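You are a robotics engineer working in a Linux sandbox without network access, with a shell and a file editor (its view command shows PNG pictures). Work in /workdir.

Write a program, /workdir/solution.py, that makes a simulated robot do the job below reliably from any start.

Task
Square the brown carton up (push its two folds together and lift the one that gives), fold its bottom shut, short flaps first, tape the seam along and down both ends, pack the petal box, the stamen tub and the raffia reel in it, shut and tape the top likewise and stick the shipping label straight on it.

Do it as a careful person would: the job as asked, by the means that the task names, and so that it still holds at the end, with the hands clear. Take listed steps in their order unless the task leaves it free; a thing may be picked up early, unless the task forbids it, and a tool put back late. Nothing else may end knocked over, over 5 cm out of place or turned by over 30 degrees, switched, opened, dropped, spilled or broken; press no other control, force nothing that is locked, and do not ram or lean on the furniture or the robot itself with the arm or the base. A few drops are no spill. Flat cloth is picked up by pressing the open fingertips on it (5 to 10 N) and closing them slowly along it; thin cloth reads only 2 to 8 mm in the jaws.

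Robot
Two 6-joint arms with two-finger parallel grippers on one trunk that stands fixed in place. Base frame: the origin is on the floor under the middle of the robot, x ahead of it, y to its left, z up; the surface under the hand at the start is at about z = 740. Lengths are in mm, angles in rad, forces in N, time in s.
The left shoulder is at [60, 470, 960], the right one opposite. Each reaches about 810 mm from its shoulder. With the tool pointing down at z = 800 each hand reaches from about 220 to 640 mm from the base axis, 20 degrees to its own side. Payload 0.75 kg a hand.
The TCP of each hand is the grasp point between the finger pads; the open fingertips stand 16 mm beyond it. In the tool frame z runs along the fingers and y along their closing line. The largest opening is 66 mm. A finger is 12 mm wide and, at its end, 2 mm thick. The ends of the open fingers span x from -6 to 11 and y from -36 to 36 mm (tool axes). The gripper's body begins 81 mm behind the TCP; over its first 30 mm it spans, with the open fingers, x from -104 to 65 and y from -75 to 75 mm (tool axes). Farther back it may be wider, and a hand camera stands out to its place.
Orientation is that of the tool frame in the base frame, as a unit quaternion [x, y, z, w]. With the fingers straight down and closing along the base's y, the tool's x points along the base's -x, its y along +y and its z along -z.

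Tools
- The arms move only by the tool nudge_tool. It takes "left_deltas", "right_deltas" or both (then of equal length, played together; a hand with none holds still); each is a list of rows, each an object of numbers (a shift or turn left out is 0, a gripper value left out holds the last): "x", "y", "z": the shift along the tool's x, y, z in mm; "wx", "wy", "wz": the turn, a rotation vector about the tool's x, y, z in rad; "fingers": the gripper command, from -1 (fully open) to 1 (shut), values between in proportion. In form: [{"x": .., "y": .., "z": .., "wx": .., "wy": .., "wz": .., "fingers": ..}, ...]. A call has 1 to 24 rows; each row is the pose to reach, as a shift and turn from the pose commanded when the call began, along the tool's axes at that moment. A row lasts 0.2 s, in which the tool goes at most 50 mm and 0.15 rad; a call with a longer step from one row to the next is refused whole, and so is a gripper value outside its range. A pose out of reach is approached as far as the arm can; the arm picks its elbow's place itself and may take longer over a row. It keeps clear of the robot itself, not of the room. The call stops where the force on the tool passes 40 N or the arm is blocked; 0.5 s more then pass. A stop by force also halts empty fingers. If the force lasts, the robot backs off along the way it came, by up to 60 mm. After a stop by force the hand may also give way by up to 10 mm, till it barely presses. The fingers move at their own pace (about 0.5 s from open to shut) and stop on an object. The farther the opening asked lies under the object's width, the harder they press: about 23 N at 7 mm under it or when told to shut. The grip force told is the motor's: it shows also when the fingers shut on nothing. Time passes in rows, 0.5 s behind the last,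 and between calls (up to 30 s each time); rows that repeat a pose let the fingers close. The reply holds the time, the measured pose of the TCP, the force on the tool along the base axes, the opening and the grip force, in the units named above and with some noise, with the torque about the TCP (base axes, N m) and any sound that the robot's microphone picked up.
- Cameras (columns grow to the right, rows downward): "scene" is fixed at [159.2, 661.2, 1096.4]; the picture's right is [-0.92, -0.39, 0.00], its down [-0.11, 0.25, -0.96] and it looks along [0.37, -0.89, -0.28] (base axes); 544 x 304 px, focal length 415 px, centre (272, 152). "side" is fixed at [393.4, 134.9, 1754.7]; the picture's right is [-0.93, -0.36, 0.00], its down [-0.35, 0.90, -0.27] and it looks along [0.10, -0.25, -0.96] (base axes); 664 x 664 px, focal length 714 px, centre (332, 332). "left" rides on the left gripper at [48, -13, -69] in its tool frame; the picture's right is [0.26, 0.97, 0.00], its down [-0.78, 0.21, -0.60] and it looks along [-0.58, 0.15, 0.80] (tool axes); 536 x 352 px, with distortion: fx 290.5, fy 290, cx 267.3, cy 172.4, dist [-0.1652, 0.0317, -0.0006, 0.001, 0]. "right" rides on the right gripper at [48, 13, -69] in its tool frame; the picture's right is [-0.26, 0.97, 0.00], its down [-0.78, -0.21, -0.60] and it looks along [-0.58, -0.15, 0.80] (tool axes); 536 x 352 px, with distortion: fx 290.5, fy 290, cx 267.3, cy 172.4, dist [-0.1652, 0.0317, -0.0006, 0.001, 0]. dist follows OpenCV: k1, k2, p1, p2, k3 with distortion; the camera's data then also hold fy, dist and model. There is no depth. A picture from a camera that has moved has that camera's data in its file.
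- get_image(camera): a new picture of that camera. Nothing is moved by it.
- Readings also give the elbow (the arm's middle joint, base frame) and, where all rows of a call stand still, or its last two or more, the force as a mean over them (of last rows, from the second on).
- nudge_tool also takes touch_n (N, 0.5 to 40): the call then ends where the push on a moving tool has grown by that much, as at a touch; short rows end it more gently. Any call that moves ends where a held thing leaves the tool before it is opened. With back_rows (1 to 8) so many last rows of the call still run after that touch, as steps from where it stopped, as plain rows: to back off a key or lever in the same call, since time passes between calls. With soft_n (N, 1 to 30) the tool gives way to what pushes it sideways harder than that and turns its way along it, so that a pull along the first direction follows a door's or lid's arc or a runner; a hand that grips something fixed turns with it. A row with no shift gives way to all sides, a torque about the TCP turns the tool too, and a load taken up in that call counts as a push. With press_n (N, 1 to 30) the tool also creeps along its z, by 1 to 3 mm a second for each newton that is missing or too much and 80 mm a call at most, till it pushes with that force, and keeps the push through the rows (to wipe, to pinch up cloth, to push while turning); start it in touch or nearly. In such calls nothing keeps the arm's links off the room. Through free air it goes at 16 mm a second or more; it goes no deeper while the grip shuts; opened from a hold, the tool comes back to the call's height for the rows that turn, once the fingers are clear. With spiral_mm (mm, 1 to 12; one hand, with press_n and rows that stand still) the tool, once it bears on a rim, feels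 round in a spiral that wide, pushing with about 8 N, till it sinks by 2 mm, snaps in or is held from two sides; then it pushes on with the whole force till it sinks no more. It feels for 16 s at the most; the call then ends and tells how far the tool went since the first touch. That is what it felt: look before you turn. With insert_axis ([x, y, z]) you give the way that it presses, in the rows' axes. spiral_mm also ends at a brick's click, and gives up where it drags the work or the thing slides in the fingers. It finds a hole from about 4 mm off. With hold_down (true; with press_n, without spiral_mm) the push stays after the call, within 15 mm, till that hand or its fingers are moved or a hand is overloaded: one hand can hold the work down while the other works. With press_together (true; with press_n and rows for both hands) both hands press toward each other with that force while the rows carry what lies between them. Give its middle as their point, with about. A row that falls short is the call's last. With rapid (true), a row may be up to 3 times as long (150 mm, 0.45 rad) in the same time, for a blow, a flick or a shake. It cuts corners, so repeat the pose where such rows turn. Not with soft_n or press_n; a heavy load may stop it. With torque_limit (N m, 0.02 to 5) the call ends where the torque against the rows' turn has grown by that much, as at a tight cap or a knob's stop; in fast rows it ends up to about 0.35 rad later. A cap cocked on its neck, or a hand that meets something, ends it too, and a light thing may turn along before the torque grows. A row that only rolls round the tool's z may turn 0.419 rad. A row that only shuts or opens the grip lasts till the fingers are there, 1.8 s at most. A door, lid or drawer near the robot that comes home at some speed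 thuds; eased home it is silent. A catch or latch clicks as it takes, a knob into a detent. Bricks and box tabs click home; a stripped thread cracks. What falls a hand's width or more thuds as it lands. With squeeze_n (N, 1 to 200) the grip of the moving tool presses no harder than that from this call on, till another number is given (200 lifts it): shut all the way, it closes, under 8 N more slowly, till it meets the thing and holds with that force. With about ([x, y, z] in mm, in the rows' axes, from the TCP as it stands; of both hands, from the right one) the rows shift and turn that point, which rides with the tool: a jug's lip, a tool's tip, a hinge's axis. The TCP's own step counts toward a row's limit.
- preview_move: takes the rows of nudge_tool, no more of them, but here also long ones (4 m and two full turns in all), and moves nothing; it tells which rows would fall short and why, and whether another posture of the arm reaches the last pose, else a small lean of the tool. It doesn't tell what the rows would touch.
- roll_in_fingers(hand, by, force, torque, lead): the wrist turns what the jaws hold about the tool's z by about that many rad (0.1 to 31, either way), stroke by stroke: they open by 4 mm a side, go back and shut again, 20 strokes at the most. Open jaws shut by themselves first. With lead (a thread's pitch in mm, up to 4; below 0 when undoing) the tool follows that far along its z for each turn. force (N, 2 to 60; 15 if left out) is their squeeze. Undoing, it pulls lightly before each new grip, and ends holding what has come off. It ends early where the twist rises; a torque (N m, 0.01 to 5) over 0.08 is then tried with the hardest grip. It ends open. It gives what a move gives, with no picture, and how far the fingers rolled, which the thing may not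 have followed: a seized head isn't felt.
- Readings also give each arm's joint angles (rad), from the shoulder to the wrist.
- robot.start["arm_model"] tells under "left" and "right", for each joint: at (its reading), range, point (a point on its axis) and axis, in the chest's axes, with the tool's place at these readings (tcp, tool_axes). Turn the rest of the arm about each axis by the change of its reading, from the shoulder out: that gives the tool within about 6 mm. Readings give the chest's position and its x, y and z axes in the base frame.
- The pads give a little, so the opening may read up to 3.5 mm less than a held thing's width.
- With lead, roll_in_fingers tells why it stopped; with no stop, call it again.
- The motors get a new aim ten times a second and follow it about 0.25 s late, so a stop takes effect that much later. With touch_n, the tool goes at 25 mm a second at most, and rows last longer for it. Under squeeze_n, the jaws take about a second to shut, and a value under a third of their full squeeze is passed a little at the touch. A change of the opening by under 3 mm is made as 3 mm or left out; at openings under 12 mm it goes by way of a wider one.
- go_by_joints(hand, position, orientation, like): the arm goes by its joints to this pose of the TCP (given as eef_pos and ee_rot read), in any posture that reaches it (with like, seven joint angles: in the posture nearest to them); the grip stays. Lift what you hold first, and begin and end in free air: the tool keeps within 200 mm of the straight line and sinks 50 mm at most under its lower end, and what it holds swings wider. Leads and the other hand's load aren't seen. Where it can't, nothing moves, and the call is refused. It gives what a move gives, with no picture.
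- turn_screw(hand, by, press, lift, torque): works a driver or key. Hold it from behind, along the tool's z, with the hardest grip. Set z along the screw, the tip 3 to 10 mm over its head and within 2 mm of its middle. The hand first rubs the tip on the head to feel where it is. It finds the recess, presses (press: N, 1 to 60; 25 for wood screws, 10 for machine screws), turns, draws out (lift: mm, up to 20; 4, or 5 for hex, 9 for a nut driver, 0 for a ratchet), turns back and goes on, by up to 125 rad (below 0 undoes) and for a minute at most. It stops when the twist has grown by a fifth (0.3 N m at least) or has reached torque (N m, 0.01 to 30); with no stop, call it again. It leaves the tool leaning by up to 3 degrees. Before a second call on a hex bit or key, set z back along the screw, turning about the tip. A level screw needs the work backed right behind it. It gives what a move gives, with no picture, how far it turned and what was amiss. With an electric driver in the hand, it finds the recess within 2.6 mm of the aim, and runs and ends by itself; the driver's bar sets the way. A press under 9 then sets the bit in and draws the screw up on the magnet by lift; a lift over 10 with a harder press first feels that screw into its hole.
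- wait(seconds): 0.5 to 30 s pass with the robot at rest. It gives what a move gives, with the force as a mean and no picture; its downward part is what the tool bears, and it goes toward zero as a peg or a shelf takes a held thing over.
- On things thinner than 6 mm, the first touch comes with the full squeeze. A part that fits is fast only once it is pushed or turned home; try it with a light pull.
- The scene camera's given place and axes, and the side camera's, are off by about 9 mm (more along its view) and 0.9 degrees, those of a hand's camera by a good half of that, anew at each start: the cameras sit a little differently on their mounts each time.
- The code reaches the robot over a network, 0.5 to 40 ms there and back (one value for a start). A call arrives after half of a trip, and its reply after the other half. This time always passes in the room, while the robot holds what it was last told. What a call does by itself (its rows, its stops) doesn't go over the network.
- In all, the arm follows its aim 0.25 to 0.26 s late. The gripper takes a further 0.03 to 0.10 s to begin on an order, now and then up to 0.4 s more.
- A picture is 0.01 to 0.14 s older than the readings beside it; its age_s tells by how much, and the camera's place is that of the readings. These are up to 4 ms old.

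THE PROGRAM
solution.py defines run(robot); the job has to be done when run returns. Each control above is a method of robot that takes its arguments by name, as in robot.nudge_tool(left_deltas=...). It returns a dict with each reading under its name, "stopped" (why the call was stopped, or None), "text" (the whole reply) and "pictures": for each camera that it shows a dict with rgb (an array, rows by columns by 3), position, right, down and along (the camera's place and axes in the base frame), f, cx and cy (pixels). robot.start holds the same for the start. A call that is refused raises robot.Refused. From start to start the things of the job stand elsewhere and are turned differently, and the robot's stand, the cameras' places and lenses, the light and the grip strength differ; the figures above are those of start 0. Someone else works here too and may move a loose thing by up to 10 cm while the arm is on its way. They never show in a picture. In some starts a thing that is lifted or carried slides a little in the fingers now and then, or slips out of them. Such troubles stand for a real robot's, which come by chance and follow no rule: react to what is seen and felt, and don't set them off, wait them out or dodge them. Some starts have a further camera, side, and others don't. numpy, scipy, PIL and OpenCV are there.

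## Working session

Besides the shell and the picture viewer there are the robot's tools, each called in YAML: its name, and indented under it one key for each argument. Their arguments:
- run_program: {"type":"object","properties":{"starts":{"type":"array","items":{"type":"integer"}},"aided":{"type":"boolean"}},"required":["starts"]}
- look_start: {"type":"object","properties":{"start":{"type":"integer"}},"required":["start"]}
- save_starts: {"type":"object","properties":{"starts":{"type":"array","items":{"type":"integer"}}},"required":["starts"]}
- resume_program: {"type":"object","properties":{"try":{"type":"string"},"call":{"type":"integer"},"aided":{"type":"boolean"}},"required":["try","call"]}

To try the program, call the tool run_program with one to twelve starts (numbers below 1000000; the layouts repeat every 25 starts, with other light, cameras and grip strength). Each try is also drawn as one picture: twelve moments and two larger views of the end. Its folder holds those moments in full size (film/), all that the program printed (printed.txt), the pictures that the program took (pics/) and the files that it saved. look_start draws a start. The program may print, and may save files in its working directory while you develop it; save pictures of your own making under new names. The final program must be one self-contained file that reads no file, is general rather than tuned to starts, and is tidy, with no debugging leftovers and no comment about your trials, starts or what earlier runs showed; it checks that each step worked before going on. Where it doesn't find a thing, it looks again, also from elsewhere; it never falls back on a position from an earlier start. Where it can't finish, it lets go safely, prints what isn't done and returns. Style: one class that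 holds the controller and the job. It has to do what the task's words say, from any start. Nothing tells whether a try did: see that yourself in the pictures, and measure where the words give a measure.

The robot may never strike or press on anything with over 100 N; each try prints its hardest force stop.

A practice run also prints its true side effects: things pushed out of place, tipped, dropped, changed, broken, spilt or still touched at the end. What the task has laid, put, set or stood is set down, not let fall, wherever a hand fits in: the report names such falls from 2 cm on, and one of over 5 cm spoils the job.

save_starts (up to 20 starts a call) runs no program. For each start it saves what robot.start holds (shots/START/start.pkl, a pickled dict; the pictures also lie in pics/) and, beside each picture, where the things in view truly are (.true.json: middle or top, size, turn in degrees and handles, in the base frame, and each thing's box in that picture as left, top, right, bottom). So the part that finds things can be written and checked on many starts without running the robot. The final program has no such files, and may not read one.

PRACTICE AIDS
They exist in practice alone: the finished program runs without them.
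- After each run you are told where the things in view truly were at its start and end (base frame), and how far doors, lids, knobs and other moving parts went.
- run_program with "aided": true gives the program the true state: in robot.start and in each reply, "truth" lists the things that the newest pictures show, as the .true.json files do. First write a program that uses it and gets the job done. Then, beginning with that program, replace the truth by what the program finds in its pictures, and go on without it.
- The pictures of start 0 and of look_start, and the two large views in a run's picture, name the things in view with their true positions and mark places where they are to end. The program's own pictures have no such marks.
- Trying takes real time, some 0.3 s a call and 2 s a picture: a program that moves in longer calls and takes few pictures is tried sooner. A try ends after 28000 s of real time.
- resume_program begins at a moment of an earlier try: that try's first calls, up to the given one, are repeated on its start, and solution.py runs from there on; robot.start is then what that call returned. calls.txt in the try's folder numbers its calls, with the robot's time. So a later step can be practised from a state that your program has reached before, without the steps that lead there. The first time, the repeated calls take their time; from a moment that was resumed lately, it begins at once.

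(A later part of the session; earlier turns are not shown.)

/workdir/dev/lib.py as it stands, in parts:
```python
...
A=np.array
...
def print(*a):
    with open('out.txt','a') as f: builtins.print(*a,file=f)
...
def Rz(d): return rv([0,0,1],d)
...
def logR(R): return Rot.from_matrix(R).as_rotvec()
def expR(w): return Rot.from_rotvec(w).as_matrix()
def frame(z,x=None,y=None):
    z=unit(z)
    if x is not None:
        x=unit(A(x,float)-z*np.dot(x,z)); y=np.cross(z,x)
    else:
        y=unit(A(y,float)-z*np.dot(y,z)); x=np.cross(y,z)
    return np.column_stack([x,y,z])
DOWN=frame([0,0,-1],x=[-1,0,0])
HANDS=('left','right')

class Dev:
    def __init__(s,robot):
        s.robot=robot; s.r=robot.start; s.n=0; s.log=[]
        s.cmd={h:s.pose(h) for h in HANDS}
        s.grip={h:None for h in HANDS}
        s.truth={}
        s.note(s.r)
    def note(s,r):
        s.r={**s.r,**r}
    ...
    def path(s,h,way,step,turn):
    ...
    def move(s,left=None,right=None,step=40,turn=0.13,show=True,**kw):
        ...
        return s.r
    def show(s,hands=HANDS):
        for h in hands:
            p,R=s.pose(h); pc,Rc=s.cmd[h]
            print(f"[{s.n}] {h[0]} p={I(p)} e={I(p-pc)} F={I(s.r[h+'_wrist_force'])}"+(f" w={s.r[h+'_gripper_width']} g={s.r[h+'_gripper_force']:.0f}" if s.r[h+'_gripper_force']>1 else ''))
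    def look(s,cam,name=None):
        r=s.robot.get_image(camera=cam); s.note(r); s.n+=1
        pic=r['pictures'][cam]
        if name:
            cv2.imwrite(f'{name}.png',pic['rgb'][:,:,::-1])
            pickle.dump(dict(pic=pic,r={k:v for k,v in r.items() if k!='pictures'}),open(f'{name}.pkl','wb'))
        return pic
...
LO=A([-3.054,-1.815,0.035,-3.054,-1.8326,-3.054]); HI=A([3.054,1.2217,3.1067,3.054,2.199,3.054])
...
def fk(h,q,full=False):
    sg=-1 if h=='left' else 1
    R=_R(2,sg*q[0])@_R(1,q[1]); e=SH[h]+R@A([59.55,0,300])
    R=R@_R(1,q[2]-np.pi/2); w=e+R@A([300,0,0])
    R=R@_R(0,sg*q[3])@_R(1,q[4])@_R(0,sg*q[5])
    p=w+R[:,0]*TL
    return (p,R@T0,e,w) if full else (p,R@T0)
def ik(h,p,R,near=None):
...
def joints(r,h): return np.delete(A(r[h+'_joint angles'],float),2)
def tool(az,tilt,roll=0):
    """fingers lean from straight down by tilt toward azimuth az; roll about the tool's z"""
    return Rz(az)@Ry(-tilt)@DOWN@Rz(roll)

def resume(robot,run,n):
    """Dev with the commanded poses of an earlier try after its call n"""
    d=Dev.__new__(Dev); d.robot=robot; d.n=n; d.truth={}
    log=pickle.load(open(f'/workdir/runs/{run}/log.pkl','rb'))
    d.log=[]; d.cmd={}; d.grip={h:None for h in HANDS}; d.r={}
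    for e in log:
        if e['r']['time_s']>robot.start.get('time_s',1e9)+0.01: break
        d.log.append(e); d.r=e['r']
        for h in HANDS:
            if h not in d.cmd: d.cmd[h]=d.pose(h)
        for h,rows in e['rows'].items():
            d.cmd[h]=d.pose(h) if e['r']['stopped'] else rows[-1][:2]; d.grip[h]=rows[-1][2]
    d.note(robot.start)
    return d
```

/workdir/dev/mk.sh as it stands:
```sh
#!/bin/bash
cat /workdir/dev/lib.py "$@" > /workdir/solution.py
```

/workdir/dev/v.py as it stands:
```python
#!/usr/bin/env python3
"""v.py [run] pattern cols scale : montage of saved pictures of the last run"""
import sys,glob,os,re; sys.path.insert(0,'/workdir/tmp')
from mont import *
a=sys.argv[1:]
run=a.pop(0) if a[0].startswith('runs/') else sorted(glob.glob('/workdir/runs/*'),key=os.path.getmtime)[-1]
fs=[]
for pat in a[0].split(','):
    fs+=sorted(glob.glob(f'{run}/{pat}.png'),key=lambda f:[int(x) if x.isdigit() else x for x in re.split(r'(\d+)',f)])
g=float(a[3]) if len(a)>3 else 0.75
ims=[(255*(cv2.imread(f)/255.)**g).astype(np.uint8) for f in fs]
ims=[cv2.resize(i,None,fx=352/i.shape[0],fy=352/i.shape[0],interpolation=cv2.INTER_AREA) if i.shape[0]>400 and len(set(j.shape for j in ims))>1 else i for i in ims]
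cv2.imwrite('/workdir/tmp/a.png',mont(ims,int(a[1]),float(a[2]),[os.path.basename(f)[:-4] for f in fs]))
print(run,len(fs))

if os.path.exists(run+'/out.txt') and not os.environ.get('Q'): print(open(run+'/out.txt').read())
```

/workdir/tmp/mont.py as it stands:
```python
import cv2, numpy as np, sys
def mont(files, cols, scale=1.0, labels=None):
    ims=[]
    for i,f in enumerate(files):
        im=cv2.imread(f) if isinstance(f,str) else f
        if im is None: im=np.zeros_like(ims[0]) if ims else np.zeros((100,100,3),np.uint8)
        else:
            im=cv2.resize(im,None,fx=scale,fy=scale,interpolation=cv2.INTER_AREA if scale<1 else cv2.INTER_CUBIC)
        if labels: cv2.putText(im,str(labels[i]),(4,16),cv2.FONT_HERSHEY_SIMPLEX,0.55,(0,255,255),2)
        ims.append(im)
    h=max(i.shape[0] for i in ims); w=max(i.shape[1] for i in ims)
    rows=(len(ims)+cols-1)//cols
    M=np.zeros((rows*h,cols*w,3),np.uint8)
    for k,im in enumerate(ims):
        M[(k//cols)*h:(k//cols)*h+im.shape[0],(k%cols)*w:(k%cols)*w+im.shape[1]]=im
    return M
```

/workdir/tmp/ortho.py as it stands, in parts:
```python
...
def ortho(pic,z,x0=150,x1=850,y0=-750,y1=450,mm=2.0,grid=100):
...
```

View /workdir/tmp/a.png

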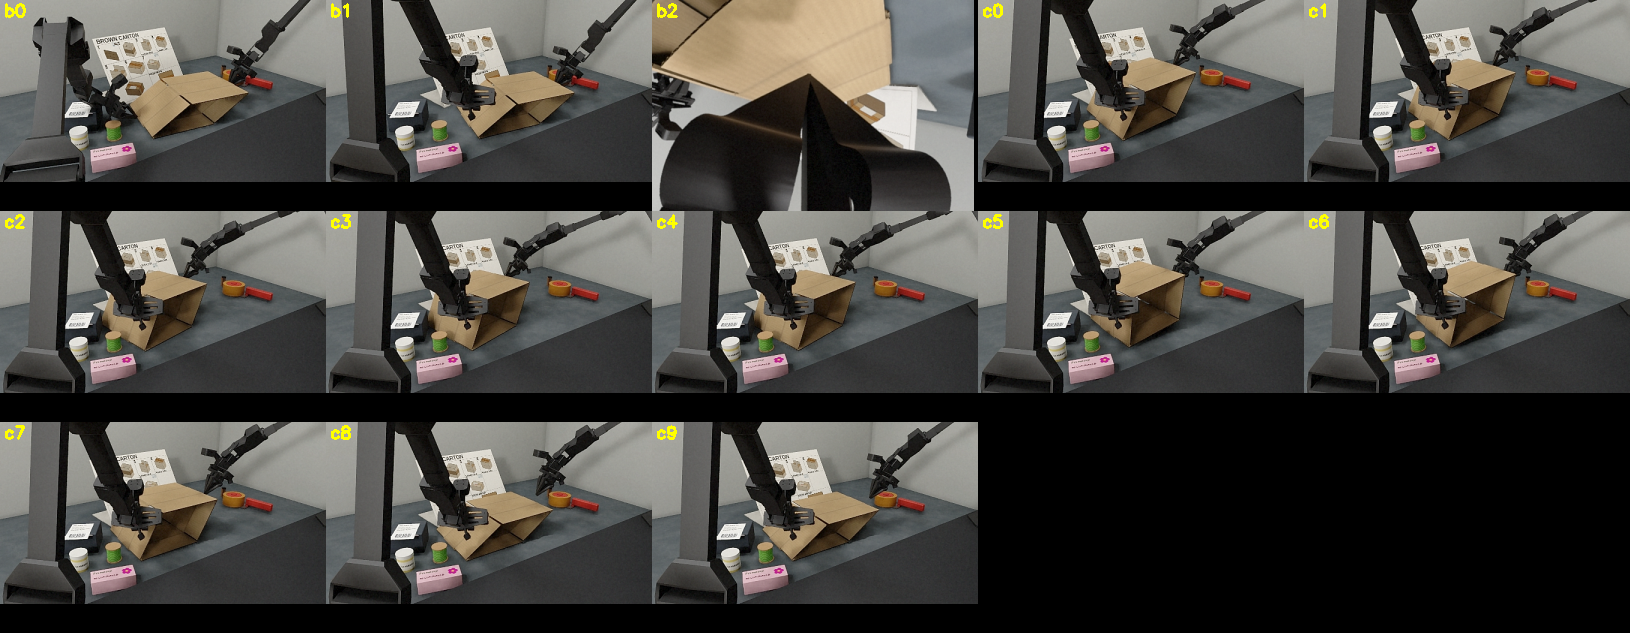

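```bash
cd /workdir; cat >> dev/lib.py <<'E'

CAMP={'left':A([48,-13,-69.]),'right':A([48,13,-69.])}
CAMR={'left':frame([-0.5767,0.1545,0.8022],x=[0.2588,0.9659,0]),'right':frame([-0.5767,-0.1545,0.8022],x=[-0.2588,0.9659,0])}
def cam_at(h,pos,R): return (A(pos,float)-R@CAMP[h],R)
E
cat > dev/e4.py <<'E'
def run(robot):
    d=Dev(robot)
    t=d.truth['red tape gun']; c=A([*t['centre'][:2],740.])
    R=tool(0,-22)
    d.move(right=cam_at('right',c+[140,-30,190],R)); d.look('right','g1')
    d.move(right=cam_at('right',c+[110,-30,290],R)); d.look('right','g2')
    d.move(right=cam_at('right',c+[0,-10,330],tool(0,-30))); d.look('right','g3')
    d.move(right=cam_at('right',c+[-90,-20,230],tool(0,-30))); d.look('right','g4')
    for p,R in [([324,-105,776],tool(39,48)),([330,-200,776],tool(0,48)),([330,-200,776],tool(0,30)),([260,-200,776],tool(0,0)),([230,-200,776],tool(0,0)),([400,-200,880],tool(0,90)),([400,-200,930],tool(0,90)),([450,-200,850],tool(0,90))]:
        p0,R0=d.cmd['right']; rows=[]
        for q in (A(p)+[0,0,150],A(p)):
            rows.append(dict(zip(('x','y','z','wx','wy','wz'),map(float,(*(R0.T@(q-p0)),*logR(R0.T@R))))))
        r=robot.preview_move(right_deltas=rows); print(p,r['text'],list(r))
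    g=c+[-62,-18,29]
    d.move(right=[(g+[0,0,110],DOWN,-0.7),(g+[0,0,-8],DOWN)],step=20); d.look('right','g5')
    d.move(right=[(None,None,1)]*3)
    d.move(right=(g+[0,0,120],DOWN),step=10); d.look('right','g6'); d.look('side','g7'); d.look('scene','g8')
    r=robot.wait(seconds=2); print(r['right_wrist_force'],r['right_ft_torque']); print(d.truth['red tape gun'])
E
dev/mk.sh dev/e4.py
```

```text
(no output)
```

run_program:
  starts: [22]
  aided: true

```text
start 22: the program ran to its end; ended at 18 s after 24 calls; force stops 1, the hardest at 49 N; side effects: none; picture: runs/011_start22/film.png
truly, at the start (base frame, mm): brown carton middle [435.0, -15.0, 742.0], turned -90.0 degrees; petal box middle [327.0, 303.0, 760.0], turned -109.0 degrees; brown carton inside top [390.0, -15.0, 828.0], turned -90.0 degrees; stamen tub middle [425.0, 315.0, 769.0], turned -90.0 degrees; raffia reel middle [425.0, 215.0, 765.0], turned -90.0 degrees; shipping label middle [549.0, 255.0, 815.0], turned -90.0 degrees; label feeder middle [575.0, 255.0, 777.0], turned -90.0 degrees; brown carton back bottom flap middle [341.0, -185.0, 752.0], turned to 0.0 degrees (shut 90.0, open 0.0); brown carton front bottom flap middle [341.0, -15.0, 742.0], turned to 0.0 degrees (shut 90.0, open 0.0); brown carton left bottom flap middle [345.0, 20.0, 749.0], turned to 0.0 degrees (shut 90.0, open 0.0); brown carton back wall middle [435.0, -185.0, 752.0], turned to 178.0 degrees (shut 90.0, open 0.0); brown carton left wall middle [435.0, 20.0, 749.0], turned to 2.0 degrees (shut 90.0, open 0.0); brown carton back top flap middle [529.0, -185.0, 752.0], turned to 0.0 degrees (shut 90.0, open 0.0); brown carton front top flap middle [529.0, -15.0, 742.0],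 turned to 0.0 degrees (shut 90.0, open 0.0); brown carton left top flap middle [525.0, 20.0, 749.0], turned to 0.0 degrees (shut 90.0, open 0.0); red tape gun middle [460.0, -419.0, 769.0], turned 0.0 degrees
truly, at the end (base frame, mm): brown carton middle [435.0, -15.0, 742.0], turned -90.0 degrees; petal box middle [327.0, 303.0, 760.0], turned -109.0 degrees; brown carton inside top [390.0, -15.0, 828.0], turned -90.0 degrees; stamen tub middle [425.0, 315.0, 769.0], turned -90.0 degrees; raffia reel middle [425.0, 215.0, 765.0], turned -90.0 degrees; shipping label middle [549.0, 255.0, 815.0], turned -90.0 degrees; red tape gun middle [468.0, -416.0, 769.0], turned -16.0 degrees; brown carton right wall middle [435.0, -220.0, 745.0], turned to 2.0 degrees (shut 90.0, open 0.0); brown carton right bottom flap middle [345.0, -220.0, 745.0], turned to -0.0 degrees (shut 90.0, open 0.0); label feeder middle [575.0, 255.0, 777.0], turned -90.0 degrees; brown carton back wall middle [435.0, -185.0, 752.0], turned to 178.0 degrees (shut 90.0, open 0.0); brown carton right top flap middle [525.0, -220.0, 745.0], turned to -0.0 degrees (shut 90.0, open 0.0); brown carton back bottom flap middle [341.0, -185.0, 752.0], turned to 0.0 degrees (shut 90.0, open 0.0); brown carton back top flap middle [529.0, -185.0, 752.0], turned to 0.0 degrees (shut 90.0, open 0.0); brown carton left wall middle [435.0, 20.0, 749.0], turned to 2.0 degrees (shut 90.0, open 0.0); brown carton left bottom flap middle [345.0, 20.0, 749.0], turned to 0.0 degrees (shut 90.0, open 0.0)
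truly, parts that move: brown carton back bottom flap turns from 90 (shut) to 0 (open) degrees: 0 at the start, 0 to 0 on the way, 0 at the end; brown carton front bottom flap turns from 90 (shut) to 0 (open) degrees: 0 at the start, 0 to 0 on the way, 0 at the end; brown carton left bottom flap turns from 90 (shut) to 0 (open) degrees: 0 at the start, 0 to 0 on the way, 0 at the end; brown carton back wall turns from 90 (shut) to 0 (open) degrees: 178 at the start, 178 to 178 on the way, 178 at the end; brown carton left wall turns from 90 (shut) to 0 (open) degrees: 2 at the start, 2 to 2 on the way, 2 at the end; brown carton back top flap turns from 90 (shut) to 0 (open) degrees: 0 at the start, 0 to 0 on the way, 0 at the end; brown carton front top flap turns from 90 (shut) to 0 (open) degrees: 0 at the start, 0 to 0 on the way, 0 at the end; brown carton left top flap turns from 90 (shut) to 0 (open) degrees: 0 at the start, 0 to 0 on the way, 0 at the end
```

```bash
cd /workdir; dev/v.py 'g?' 4 0.85 0.6
```

```text
/workdir/runs/011_start22 8
[1] r p=588,-419,860 e=-31,43,12 F=-4,0,1
[3] r p=555,-422,945 e=-33,40,-3 F=16,1,0
[5] r p=434,-405,987 e=-33,37,1 F=9,0,1
[7] r p=346,-413,888 e=-31,39,2 F=5,0,-2
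[324, -105, 776] every row is in reach ['stopped', 'text', 'every row is in reach', 'truth', 'pictures']
[330, -200, 776] every row is in reach ['stopped', 'text', 'every row is in reach', 'truth', 'pictures']
[330, -200, 776] every row is in reach ['stopped', 'text', 'every row is in reach', 'truth', 'pictures']
[260, -200, 776] every row is in reach ['stopped', 'text', 'every row is in reach', 'truth', 'pictures']
[230, -200, 776] right hand would fall short: row 2 (row 2: the arm would meet the robot's body; short by 11.0 mm and 0.0 rad; no clear posture reaches the last pose from here; it does with the tool turned by [-0.192, 0.192, 0.0] rad about the base axes) ['stopped', 'text', 'right hand would fall short', 'truth', 'pictures']
[400, -200, 880] every row is in reach ['stopped', 'text', 'every row is in reach', 'truth', 'pictures']
[400, -200, 930] every row is in reach ['stopped', 'text', 'every row is in reach', 'truth', 'pictures']
[450, -200, 850] every row is in reach ['stopped', 'text', 'every row is in reach', 'truth', 'pictures']
STOPPED stopped in row 11 (right hand): the force on the tool passed its limit at 49 N (the readings are from after th
[9] r p=383,-392,798 e=0,0,0 F=0,0,5
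[11] r p=383,-393,798 e=0,0,0 F=0,0,2 w=0.0 g=15
[12] r p=394,-437,880 e=-4,0,-10 F=0,1,-4 w=0.0 g=15
[0.5, -0.5, -2.6] [0.06, -0.12, -0.01]
{'name': 'red tape gun', 'centre': [468.0, -416.0, 769.0], 'size': [307.0, 125.0, 58.0], 'yaw': -16.0, 'tilt': 0, 'foot_top_z': [740.0, 798.0], 'handles': [[374.0, -408.0, 769.0]]}
```

View /workdir/tmp/a.png

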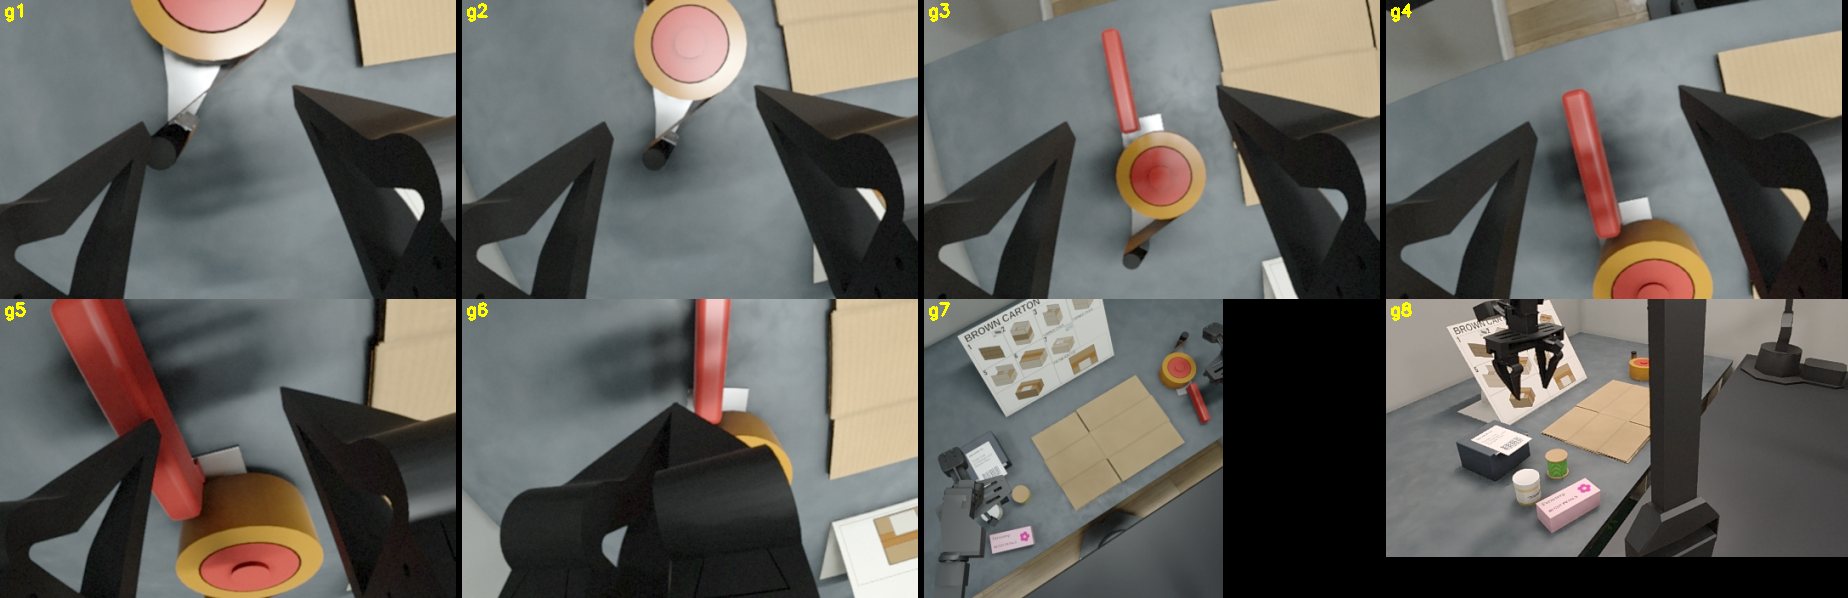

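```bash
cd /workdir; python3 - <<'E'
import pickle
for run in ('011_start22','010_start9'):
    L=pickle.load(open(f'runs/{run}/log.pkl','rb'))
    seen=set()
    for e in L:
        for l in e['r']['text'].split('\n'):
            if not l.startswith(('left_','right_','chest','time_s')) and 'allow' not in l and l[:25] not in seen: seen.add(l[:25]); print(run,e['r']['time_s'],l, [k for k in e['r'] if 'short' in k or 'lean' in k])
import sys; sys.path.insert(0,'tmp')
from mont import *; from ortho import *
L=[]
for n in ('g1','g2','g3'):
    pic=pickle.load(open(f'runs/011_start22/{n}.pkl','rb'))['pic']; pic['rgb']=(255*(pic['rgb']/255.)**0.6).astype(np.uint8)
    L.append(ortho(pic,796,x0=290,x1=640,y0=-510,y1=-330,mm=0.4,grid=20))
cv2.imwrite('tmp/a.png',mont(L,3,1))
E
```

```text
011_start22 3.1 right hand out of reach, approached as far as the arm can: row 12 (row 12: joint 2 at its end (1 is at the shoulder); short by 14.0 mm and 0.017 rad) []
011_start22 10.5 stops so far: 1, the hardest at 49 N []
011_start22 10.5 stopped in row 11 (right hand): the force on the tool passed its limit at 49 N (the readings are from after the stop); the commanded pose is now the measured one []
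010_start9 7.6 stops so far: 1, the hardest at 40 N []
010_start9 7.6 stopped in row 13 (right hand): the force on the tool passed its limit at 40 N (the readings are from after the stop); the commanded pose is now the measured one []
010_start9 17.1 stops so far: 2, the hardest at 40 N []
010_start9 17.1 stopped in row 12 (right hand): the force on the tool passed its limit at 40 N (the readings are from after the stop); the commanded pose is now the measured one []
010_start9 40.1 the left wrist leant on something, up to 6 N ['the left wrist leant on something, up to 6 N']
010_start9 58.2 left hand out of reach, approached as far as the arm can: row 12 (row 12: joint 4, 6 at its end (1 is at the shoulder); short by 20.0 mm and 0.122 rad) ['the left wrist leant on something, up to 6 N']
010_start9 64.6 stops so far: 3, the hardest at 40 N []
010_start9 64.6 stopped in row 19 (right hand): the arm was blocked (hand on something outside); the commanded pose is now the measured one []
010_start9 66.8 stops so far: 4, the hardest at 40 N []
010_start9 66.8 stopped in row 9 (right hand): the arm was blocked (hand on something outside); the commanded pose is now the measured one []
010_start9 69.0 stops so far: 5, the hardest at 40 N []
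010_start9 71.2 stops so far: 6, the hardest at 40 N []
010_start9 73.5 stops so far: 7, the hardest at 40 N []
```

View /workdir/tmp/a.png

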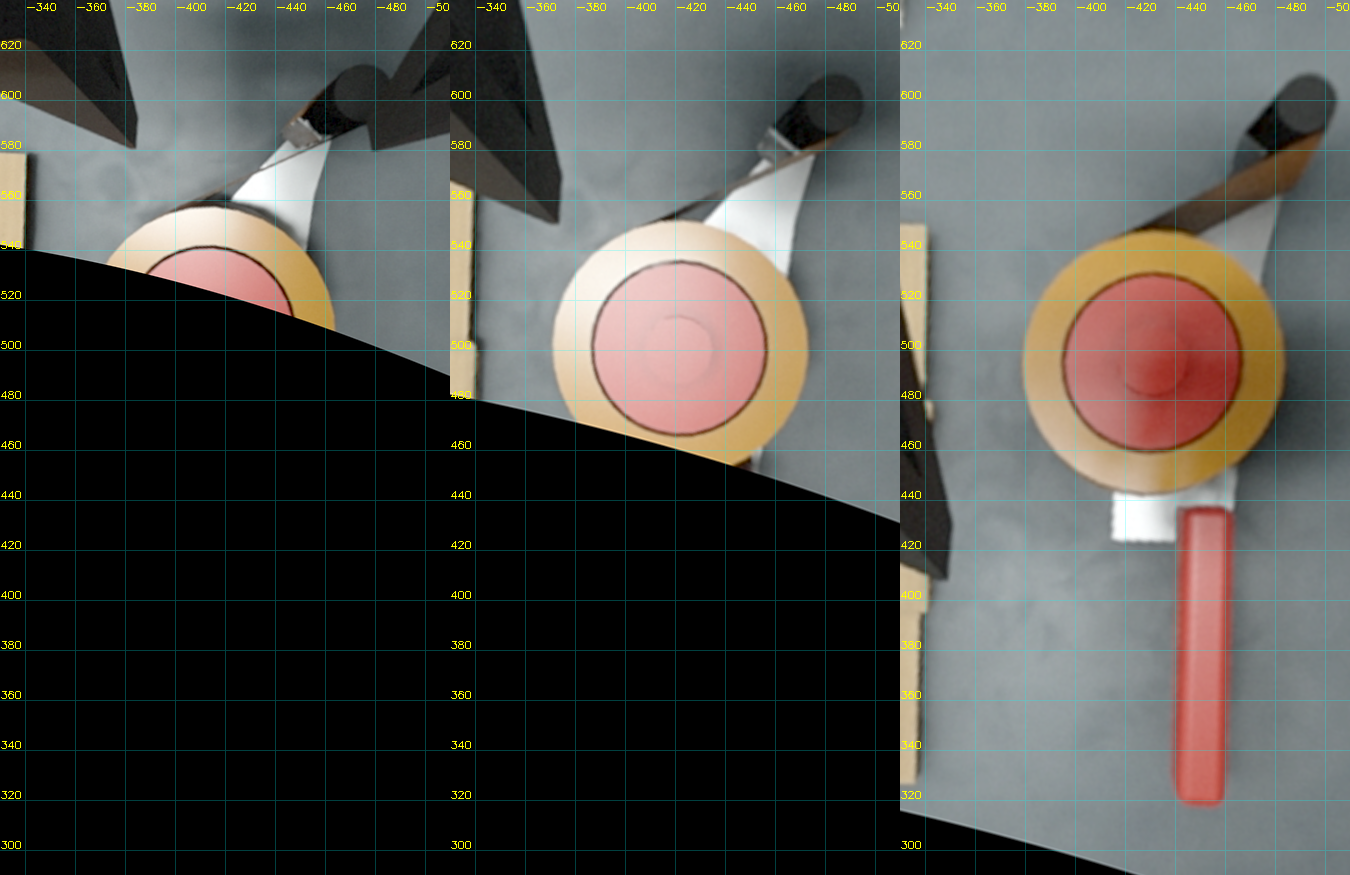

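```bash
cd /workdir; cat > tmp/fric.py <<'E'
exec(open('/workdir/dev/lib.py').read()); print=builtins.print
np.set_printoptions(precision=1,suppress=True)
for run in ('005_start9','011_start22'):
    L=pickle.load(open(f'runs/{run}/log.pkl','rb'))
    prev={}
    for e in L:
        for h,rows in e['rows'].items():
            q=joints(e['r'],h); qs=[ik(h,p,R,q) for p,R,g in rows]
            if qs[-1] is None: continue
            a=qs[-3] if len(qs)>2 else prev.get(h,qs[0]); prev[h]=qs[-1]
            if a is None: continue
            print(run[:3],h[0],'err',(q-qs[-1])*1000,'dq',(qs[-1]-a)*1000,'F',e['r'][h+'_wrist_force'])
E
python3 tmp/fric.py | head -16
```

```text
005 l err [ -2.6 -11.2  11.8 -10.1  -3.4   5.7] dq [   5.7  144.7 -136.5   53.8   19.  -263.5] F [-7.9, 5.5, 0.5]
005 r err [  2.2 -14.2  -6.5  23.    5.8 -16.2] dq [-174.4   30.1   58.8  158.9   -2.6 -493.9] F [1.6, 0.6, 2.1]
005 l err [-2.6 -7.6 -8.9 -9.   7.9  4.9] dq [  0.   72.2  10.1  21.9 -75.9 -38.7] F [1.5, -1.6, 1.8]
005 r err [ -1.8 -18.5  -7.5  21.1  19.9 -16.8] dq [   0.   134.5   10.8  176.1 -110.1 -200. ] F [1.3, -1.1, 1.6]
005 l err [ -2.6 -15.5  -0.8  -9.4   7.1   7.8] dq [  0.   31.   -2.8   9.  -25.8 -14.6] F [-3.8, 3.4, 7.9]
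005 r err [ -1.8 -15.8  -4.2  25.5  17.8 -21.4] dq [   0.    55.2   -3.    94.1  -32.7 -102.5] F [0.8, -0.7, 2.3]
005 l err [-27.1 -21.6  10.7 -16.8  -1.5  11.2] dq [ 22.   15.1 -31.5  -6.6   7.5  30. ] F [-6.5, 13.6, 10.0]
005 r err [ -3.1 -17.6   9.3  32.   16.6 -29.6] dq [ 37.4   9.3 -22.6 -14.2  -4.   52.3] F [-4.8, -1.7, 3.5]
005 r err [ -3.   18.    7.6  34.7   5.4 -30.7] dq [ 10.5 -55.7  -5.9 -98.4  38.9 118. ] F [-1.2, -0.7, -4.2]
005 r err [ -4.8  17.8   7.   28.7   5.7 -26.8] dq [ 13.8 -52.4 -14.7 -79.3  47.6 102.7] F [-1.1, -0.7, -5.5]
005 r err [ -6.8  20.2   8.9  27.8  -0.4 -28.7] dq [ 20.7 -30.3 -27.9 -46.   43.2  74.1] F [0.1, -0.5, -5.1]
005 r err [ -7.6  16.   13.7  21.6  -1.1 -22.7] dq [ 30.7  -5.9 -48.2 -31.6  39.9  67.1] F [-0.9, -0.2, -4.9]
005 r err [ -8.9 -19.7  14.6  17.7  -4.7 -18.7] dq [ 32.5  20.6 -60.5 -21.6  28.3  55.2] F [-5.9, -4.5, -0.7]
005 r err [ -7.4 -16.4  11.2  14.9  -3.4 -16.7] dq [ 27.3  33.7 -58.8 -14.7  16.8  41. ] F [-6.1, -5.6, -0.8]
005 r err [ -5.4 -13.2   9.7  12.   -3.4 -12.5] dq [ 23.3  43.1 -60.3 -11.3  10.9  32.7] F [-6.4, -5.5, -0.2]
005 r err [ -1.   18.1  -3.7  13.9  -1.3 -13.2] dq [-38.8 -39.4  48.5  12.2   2.7 -47. ] F [6.9, 3.9, -2.1]
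```

```bash
cd /workdir; python3 - <<'E'
s=open('dev/lib.py').read()
a=s.index('class Dev:'); b=s.index("    def show(s")
new='''BAND=A([4,16,8,2,3,1.5])*1e-3
class Dev:
    def __init__(s,robot):
        s.robot=robot; s.r=robot.start; s.n=0; s.log=[]; s.truth={}
        s.cmd={h:s.pose(h) for h in HANDS}; s.aim=dict(s.cmd)
        s.q={h:joints(s.r,h) for h in HANDS}; s.slack={h:np.zeros(6) for h in HANDS}
        s.grip={h:None for h in HANDS}
        s.note(s.r)
    def save(s):
        pickle.dump({k:v for k,v in s.__dict__.items() if k not in('robot','r')}|{'r':{k:v for k,v in s.r.items() if k!='pictures'}},open(f'state{s.n}.pkl','wb'))
    def note(s,r):
        s.r={**s.r,**r}
        for t in r.get('truth',[]): s.truth[t['name']]=t
    def call(s,name,**kw):
        r=getattr(s.robot,name)(**kw); s.n+=1; s.note(r)
        extra=[l for l in r['text'].split('\\n') if not l.startswith(('left_','right_','chest','time_s','stops so far','taken')) and 'allow a turn' not in l]
        if extra: print('  TEXT',s.n,[l[:170] for l in extra])
        return r
    def pose(s,h,r=None):
        r=r or s.r
        return A(r[h+'_eef_pos'],float), Rot.from_quat(r[h+'_ee_rot']).as_matrix()
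    def sync(s,h,p,R):
        q=ik(h,p,R,s.q[h])
        s.call('go_by_joints',hand=h,position=[float(v) for v in p],orientation=Rot.from_matrix(R).as_quat().tolist(),like=np.insert(q,2,0).tolist())
        s.cmd[h]=s.aim[h]=(A(p,float),R); s.q[h]=q; s.slack[h]=np.zeros(6); s.show([h])
    def via(s,h,p,R,flip=None,n=None):
        """waypoints along a straight line in joint space"""
        q0=s.q[h]; q1=ik(h,p,R,q0 if flip is None else A(flip,float))
        assert q1 is not None and (q1>LO).all() and (q1<HI).all(),('via',h,q1)
        n=n or int(np.abs(q1-q0).max()/0.08)+1
        return [(*fk(h,q0+(q1-q0)*k/n),None,q0+(q1-q0)*k/n) for k in range(1,n+1)]
    def move(s,left=None,right=None,step=35,turn=0.12,show=True,comp=1,**kw):
        ways={h:w for h,w in (('left',left),('right',right)) if w is not None}
        ways={h:([w] if isinstance(w,tuple) else w) for h,w in ways.items()}
        m=max(len(w) for w in ways.values())
        cur={h:dict(aim=s.aim[h],cmd=s.cmd[h],q=s.q[h],slack=s.slack[h],g=s.grip[h]) for h in ways}
        rows=[]
        for i in range(m):
            seg={}; n=1
            for h,W in ways.items():
                w=(W[i] if i<len(W) else (None,None))+(None,None); p,R=cur[h]['aim']
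                p1=p if w[0] is None else A(w[0],float); R1=R if w[1] is None else w[1]
                wv=logR(R.T@R1); seg[h]=(p,R,p1,wv,cur[h]['g'] if w[2] is None else w[2],w[3])
                n=max(n,int(np.ceil(max(np.linalg.norm(p1-p)/step,np.linalg.norm(wv)/turn)-1e-9)))
            for k in range(1,n+1):
                new={}; sub=1
                for h in ways:
                    p,R,p1,wv,g,hint=seg[h]; aim=(p+(p1-p)*k/n,R@expR(wv*k/n)); c=cur[h]
                    q=ik(h,*aim,c['q'] if hint is None else hint)
                    assert q is not None and (q>LO).all() and (q<HI).all(),('reach',h,aim[0],q)
                    sl=np.clip(c['slack']+(q-c['q'])/0.004,-1,1)
                    cmd=fk(h,np.clip(q+comp*BAND*sl,LO+0.003,HI-0.003))
                    new[h]=dict(aim=aim,cmd=cmd,q=q,slack=sl,g=g)
                    sub=max(sub,int(np.ceil(max(np.linalg.norm(cmd[0]-c['cmd'][0])/49,np.linalg.norm(logR(c['cmd'][1].T@cmd[1]))/0.148))))
                for j in range(1,sub):
                    rows.append({h:{**new[h],'cmd':(cur[h]['cmd'][0]+(new[h]['cmd'][0]-cur[h]['cmd'][0])*j/sub,cur[h]['cmd'][1]@expR(logR(cur[h]['cmd'][1].T@new[h]['cmd'][1])*j/sub))} for h in ways})
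                rows.append(new); cur=new
        for a in range(0,len(rows),24):
            args={}; part=rows[a:a+24]
            for h in ways:
                p0,R0=s.cmd[h]; L=[]
                for row in part:
                    p,R=row[h]['cmd']
                    o=dict(zip(('x','y','z','wx','wy','wz'),[float(v) for v in (*(R0.T@(p-p0)),*logR(R0.T@R))]))
                    if row[h]['g'] is not None: o['fingers']=float(row[h]['g'])
                    L.append(o)
                args[h+'_deltas']=L
            r=s.call('nudge_tool',**args,**kw)
            for h in ways:
                c=part[-1][h]; s.cmd[h]=c['cmd']; s.aim[h]=c['aim']; s.q[h]=c['q']; s.slack[h]=c['slack']; s.grip[h]=c['g']
                s.log.append(dict(h=h,q=c['q'],slack=c['slack'],qm=joints(r,h),F=r[h+'_wrist_force'],ok=not r['stopped'],comp=comp))
            if r['stopped'] or 'out of reach' in r['text']:
                for h in ways: s.cmd[h]=s.aim[h]=s.pose(h); s.q[h]=joints(r,h); s.slack[h]=np.zeros(6)
                break
        s.save()
        if show: s.show(ways)
        return s.r
'''
s=s[:a]+new+s[b:]
s=s.replace("p,R=s.pose(h); pc,Rc=s.cmd[h]","p,R=s.pose(h); pc,Rc=s.aim[h]")
s=s.replace("r=s.robot.get_image(camera=cam); s.note(r); s.n+=1","r=s.call('get_image',camera=cam); s.save()")
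s=s.replace("r={k:v for k,v in r.items() if k!='pictures'}),open(f'{name}.pkl'","r={k:v for k,v in s.r.items() if k!='pictures'}),open(f'{name}.pkl'")
a=s.index('def resume('); b=s.index('CAMP=')
s=s[:a]+'''def resume(robot,run,n):
    d=Dev.__new__(Dev); d.__dict__.update(pickle.load(open(f'/workdir/runs/{run}/state{n}.pkl','rb'))); d.robot=robot
    return d

'''+s[b:]
open('dev/lib.py','w').write(s)
E
cat > dev/e4.py <<'E'
def run(robot):
    d=Dev(robot)
    t=d.truth['red tape gun']; c=A([*t['centre'][:2],740.])
    g=c+[-52,-18,29]
    d.sync('right',g+[0,0,130],DOWN); d.sync('left',[350,200,1000],DOWN)
    d.move(right=[(g+[0,0,50],DOWN,-1)],step=20); d.look('right','g1')
    d.move(right=[(g+[0,0,-3],DOWN)],step=10); d.look('right','g2')
    d.move(right=[(None,None,1)]*3); d.look('right','g3')
    r=d.call('wait',seconds=1); print(r['right_wrist_force'],r['right_ft_torque'])
    d.move(right=(g+[0,0,40],DOWN),step=10); d.look('right','g4'); print(d.truth['red tape gun'])
    d.move(right=(g+[0,0,200],DOWN),step=20); d.look('right','g6'); d.look('scene','g8')
    r=d.call('wait',seconds=2); print(r['right_wrist_force'],r['right_ft_torque']); print(d.truth['red tape gun'])
    d.move(right=([400,-150,970],Rz(60)@DOWN),step=20); d.look('right','g7'); d.look('scene','g9');print(d.truth['red tape gun'])
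E
dev/mk.sh dev/e4.py
```

```text
(no output)
```

run_program:
  starts: [22]
  aided: true

```text
start 22: the program ran to its end; ended at 19 s after 18 calls; force stops 0; side effects: tape gun is still touched; picture: runs/012_start22/film.png
truly, at the start (base frame, mm): brown carton middle [435.0, -15.0, 742.0], turned -90.0 degrees; petal box middle [327.0, 303.0, 760.0], turned -109.0 degrees; brown carton inside top [390.0, -15.0, 828.0], turned -90.0 degrees; stamen tub middle [425.0, 315.0, 769.0], turned -90.0 degrees; raffia reel middle [425.0, 215.0, 765.0], turned -90.0 degrees; shipping label middle [549.0, 255.0, 815.0], turned -90.0 degrees; label feeder middle [575.0, 255.0, 777.0], turned -90.0 degrees; brown carton back bottom flap middle [341.0, -185.0, 752.0], turned to 0.0 degrees (shut 90.0, open 0.0); brown carton front bottom flap middle [341.0, -15.0, 742.0], turned to 0.0 degrees (shut 90.0, open 0.0); brown carton left bottom flap middle [345.0, 20.0, 749.0], turned to 0.0 degrees (shut 90.0, open 0.0); brown carton back wall middle [435.0, -185.0, 752.0], turned to 178.0 degrees (shut 90.0, open 0.0); brown carton left wall middle [435.0, 20.0, 749.0], turned to 2.0 degrees (shut 90.0, open 0.0); brown carton back top flap middle [529.0, -185.0, 752.0], turned to 0.0 degrees (shut 90.0, open 0.0); brown carton front top flap middle [529.0, -15.0, 742.0], turned to 0.0 degrees (shut 90.0, open 0.0); brown carton left top flap middle [525.0, 20.0, 749.0], turned to 0.0 degrees (shut 90.0, open 0.0); red tape gun middle [460.0, -419.0, 769.0], turned 0.0 degrees
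truly, at the end (base frame, mm): brown carton middle [435.0, -15.0, 742.0], turned -90.0 degrees; petal box middle [327.0, 303.0, 760.0], turned -109.0 degrees; brown carton inside top [390.0, -15.0, 828.0], turned -90.0 degrees; stamen tub middle [425.0, 315.0, 769.0], turned -90.0 degrees; raffia reel middle [425.0, 215.0, 765.0], turned -90.0 degrees; shipping label middle [549.0, 255.0, 815.0], turned -90.0 degrees; red tape gun middle [407.0, -95.0, 925.0], turned 64.0 degrees; brown carton back wall middle [435.0, -185.0, 752.0], turned to 178.0 degrees (shut 90.0, open 0.0); brown carton back bottom flap middle [341.0, -185.0, 752.0], turned to 0.0 degrees (shut 90.0, open 0.0); brown carton back top flap middle [529.0, -185.0, 752.0], turned to 0.0 degrees (shut 90.0, open 0.0); brown carton front bottom flap middle [341.0, -15.0, 742.0], turned to 0.0 degrees (shut 90.0, open 0.0); brown carton left wall middle [435.0, 20.0, 749.0], turned to 2.0 degrees (shut 90.0, open 0.0); brown carton left bottom flap middle [345.0, 20.0, 749.0], turned to 0.0 degrees (shut 90.0, open 0.0); brown carton front top flap middle [529.0, -15.0, 742.0], turned to 0.0 degrees (shut 90.0, open 0.0); brown carton left top flap middle [525.0, 20.0, 749.0], turned to 0.0 degrees (shut 90.0, open 0.0); label feeder middle [575.0, 255.0, 777.0], turned -90.0 degrees
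truly, parts that move: brown carton back bottom flap turns from 90 (shut) to 0 (open) degrees: 0 at the start, 0 to 0 on the way, 0 at the end; brown carton front bottom flap turns from 90 (shut) to 0 (open) degrees: 0 at the start, 0 to 0 on the way, 0 at the end; brown carton left bottom flap turns from 90 (shut) to 0 (open) degrees: 0 at the start, 0 to 0 on the way, 0 at the end; brown carton back wall turns from 90 (shut) to 0 (open) degrees: 178 at the start, 178 to 178 on the way, 178 at the end; brown carton left wall turns from 90 (shut) to 0 (open) degrees: 2 at the start, 2 to 2 on the way, 2 at the end; brown carton back top flap turns from 90 (shut) to 0 (open) degrees: 0 at the start, 0 to 0 on the way, 0 at the end; brown carton front top flap turns from 90 (shut) to 0 (open) degrees: 0 at the start, 0 to 0 on the way, 0 at the end; brown carton left top flap turns from 90 (shut) to 0 (open) degrees: 0 at the start, 0 to 0 on the way, 0 at the end
```

```bash
cd /workdir; dev/v.py 'g?' 4 0.75 0.6
```

```text
/workdir/runs/012_start22 8
[1] r p=406,-436,889 e=-2,1,-10 F=6,1,-1
[2] l p=349,203,994 e=-1,3,-6 F=-4,4,-2
[3] r p=402,-437,812 e=-6,0,-7 F=1,0,2
[5] r p=401,-438,759 e=-7,0,-7 F=2,0,4
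[7] r p=401,-437,758 e=-7,0,-8 F=1,0,7 w=21.9 g=27
[1.5, 2.0, 7.5] [-0.16, 0.28, 0.03]
[10] r p=402,-438,799 e=-6,-1,-10 F=0,0,-8 w=21.9 g=27
{'name': 'red tape gun', 'centre': [463.0, -422.0, 797.0], 'size': [307.0, 125.0, 58.0], 'yaw': 0.0, 'tilt': 11, 'foot_top_z': [739.0, 855.0], 'handles': [[371.0, -438.0, 815.0]]}
[12] r p=406,-437,957 e=-2,0,-12 F=0,0,-8 w=21.6 g=27
[0.8, -0.6, -7.4] [-0.08, 0.14, -0.03]
{'name': 'red tape gun', 'centre': [462.0, -415.0, 928.0], 'size': [307.0, 125.0, 58.0], 'yaw': 3.0, 'tilt': 37, 'foot_top_z': [811.0, 1045.0], 'handles': [[389.0, -436.0, 984.0]]}
[16] r p=398,-152,954 e=-2,-2,-16 F=-6,-6,-6 w=21.6 g=27
{'name': 'red tape gun', 'centre': [407.0, -95.0, 925.0], 'size': [307.0, 125.0, 58.0], 'yaw': 64.0, 'tilt': 36, 'foot_top_z': [809.0, 1040.0], 'handles': [[389.0, -171.0, 980.0]]}
```

View /workdir/tmp/a.png

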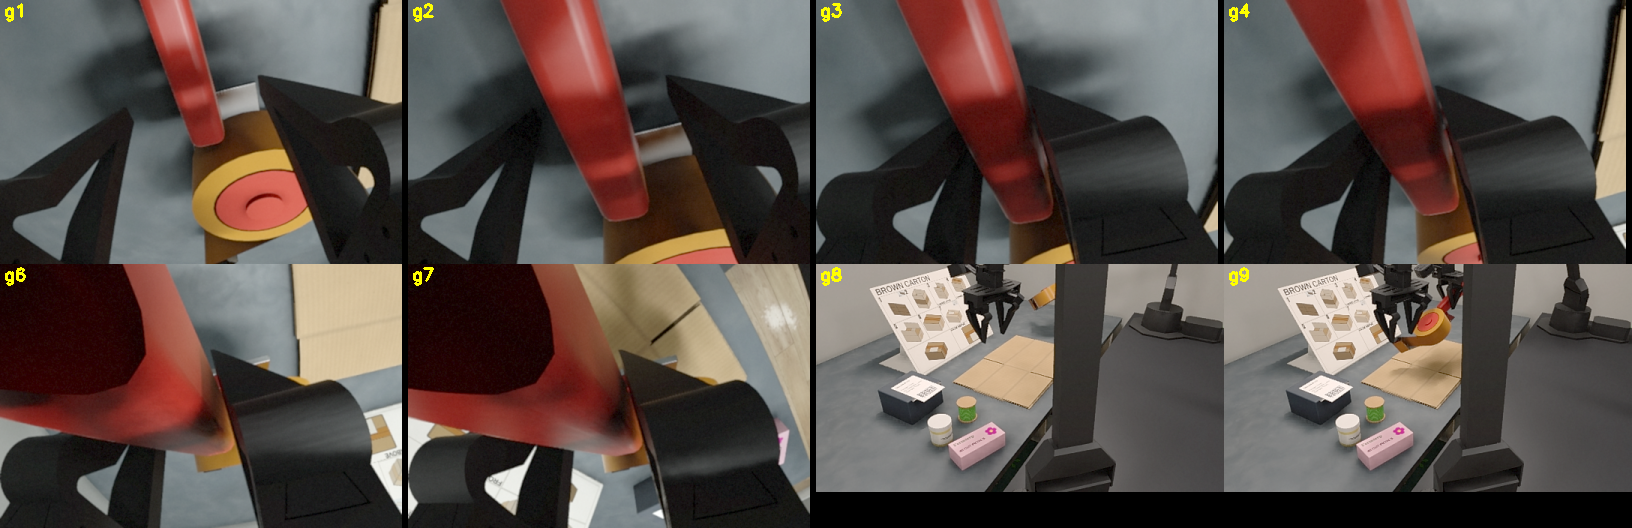

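```bash
cd /workdir
cat > dev/e4.py <<'E'
def run(robot):
    d=Dev(robot)
    t=d.truth['red tape gun']; c=A([*t['centre'][:2],740.])
    g=c+[-153.5+48,-18,29]
    d.sync('right',g+[0,0,130],DOWN); d.sync('left',[350,300,1100],DOWN)
    d.move(right=[(g+[0,0,50],DOWN,-1),(g+[5,0,2],DOWN)],step=15)
    d.move(right=[(None,None,1)]*3); d.look('right','g0')
    k=1
    for seq in ([10,20,30],[40,50,60],[70,80,90]):
        d.move(right=[(g+[250*(1-np.cos(np.radians(a)))*0.5,0,250*np.sin(np.radians(a))],DOWN) for a in seq],step=15)
        d.look('right',f'g{k}'); d.look('scene'); print(d.truth['red tape gun']); k+=1
    d.move(right=([450,-250,1060],DOWN),step=20); d.look('right','g4'); d.look('scene','g5');print(d.truth['red tape gun'])
    d.move(right=([450,-250,1060],tool(0,30)),turn=0.05); d.look('right','g6'); d.look('scene','g7');print(d.truth['red tape gun'])
    d.move(right=([450,-150,1060],tool(0,0)),turn=0.05); d.look('right','g8'); d.look('scene','g9');print(d.truth['red tape gun'])
E
dev/mk.sh dev/e4.py
```

```text
(no output)
```

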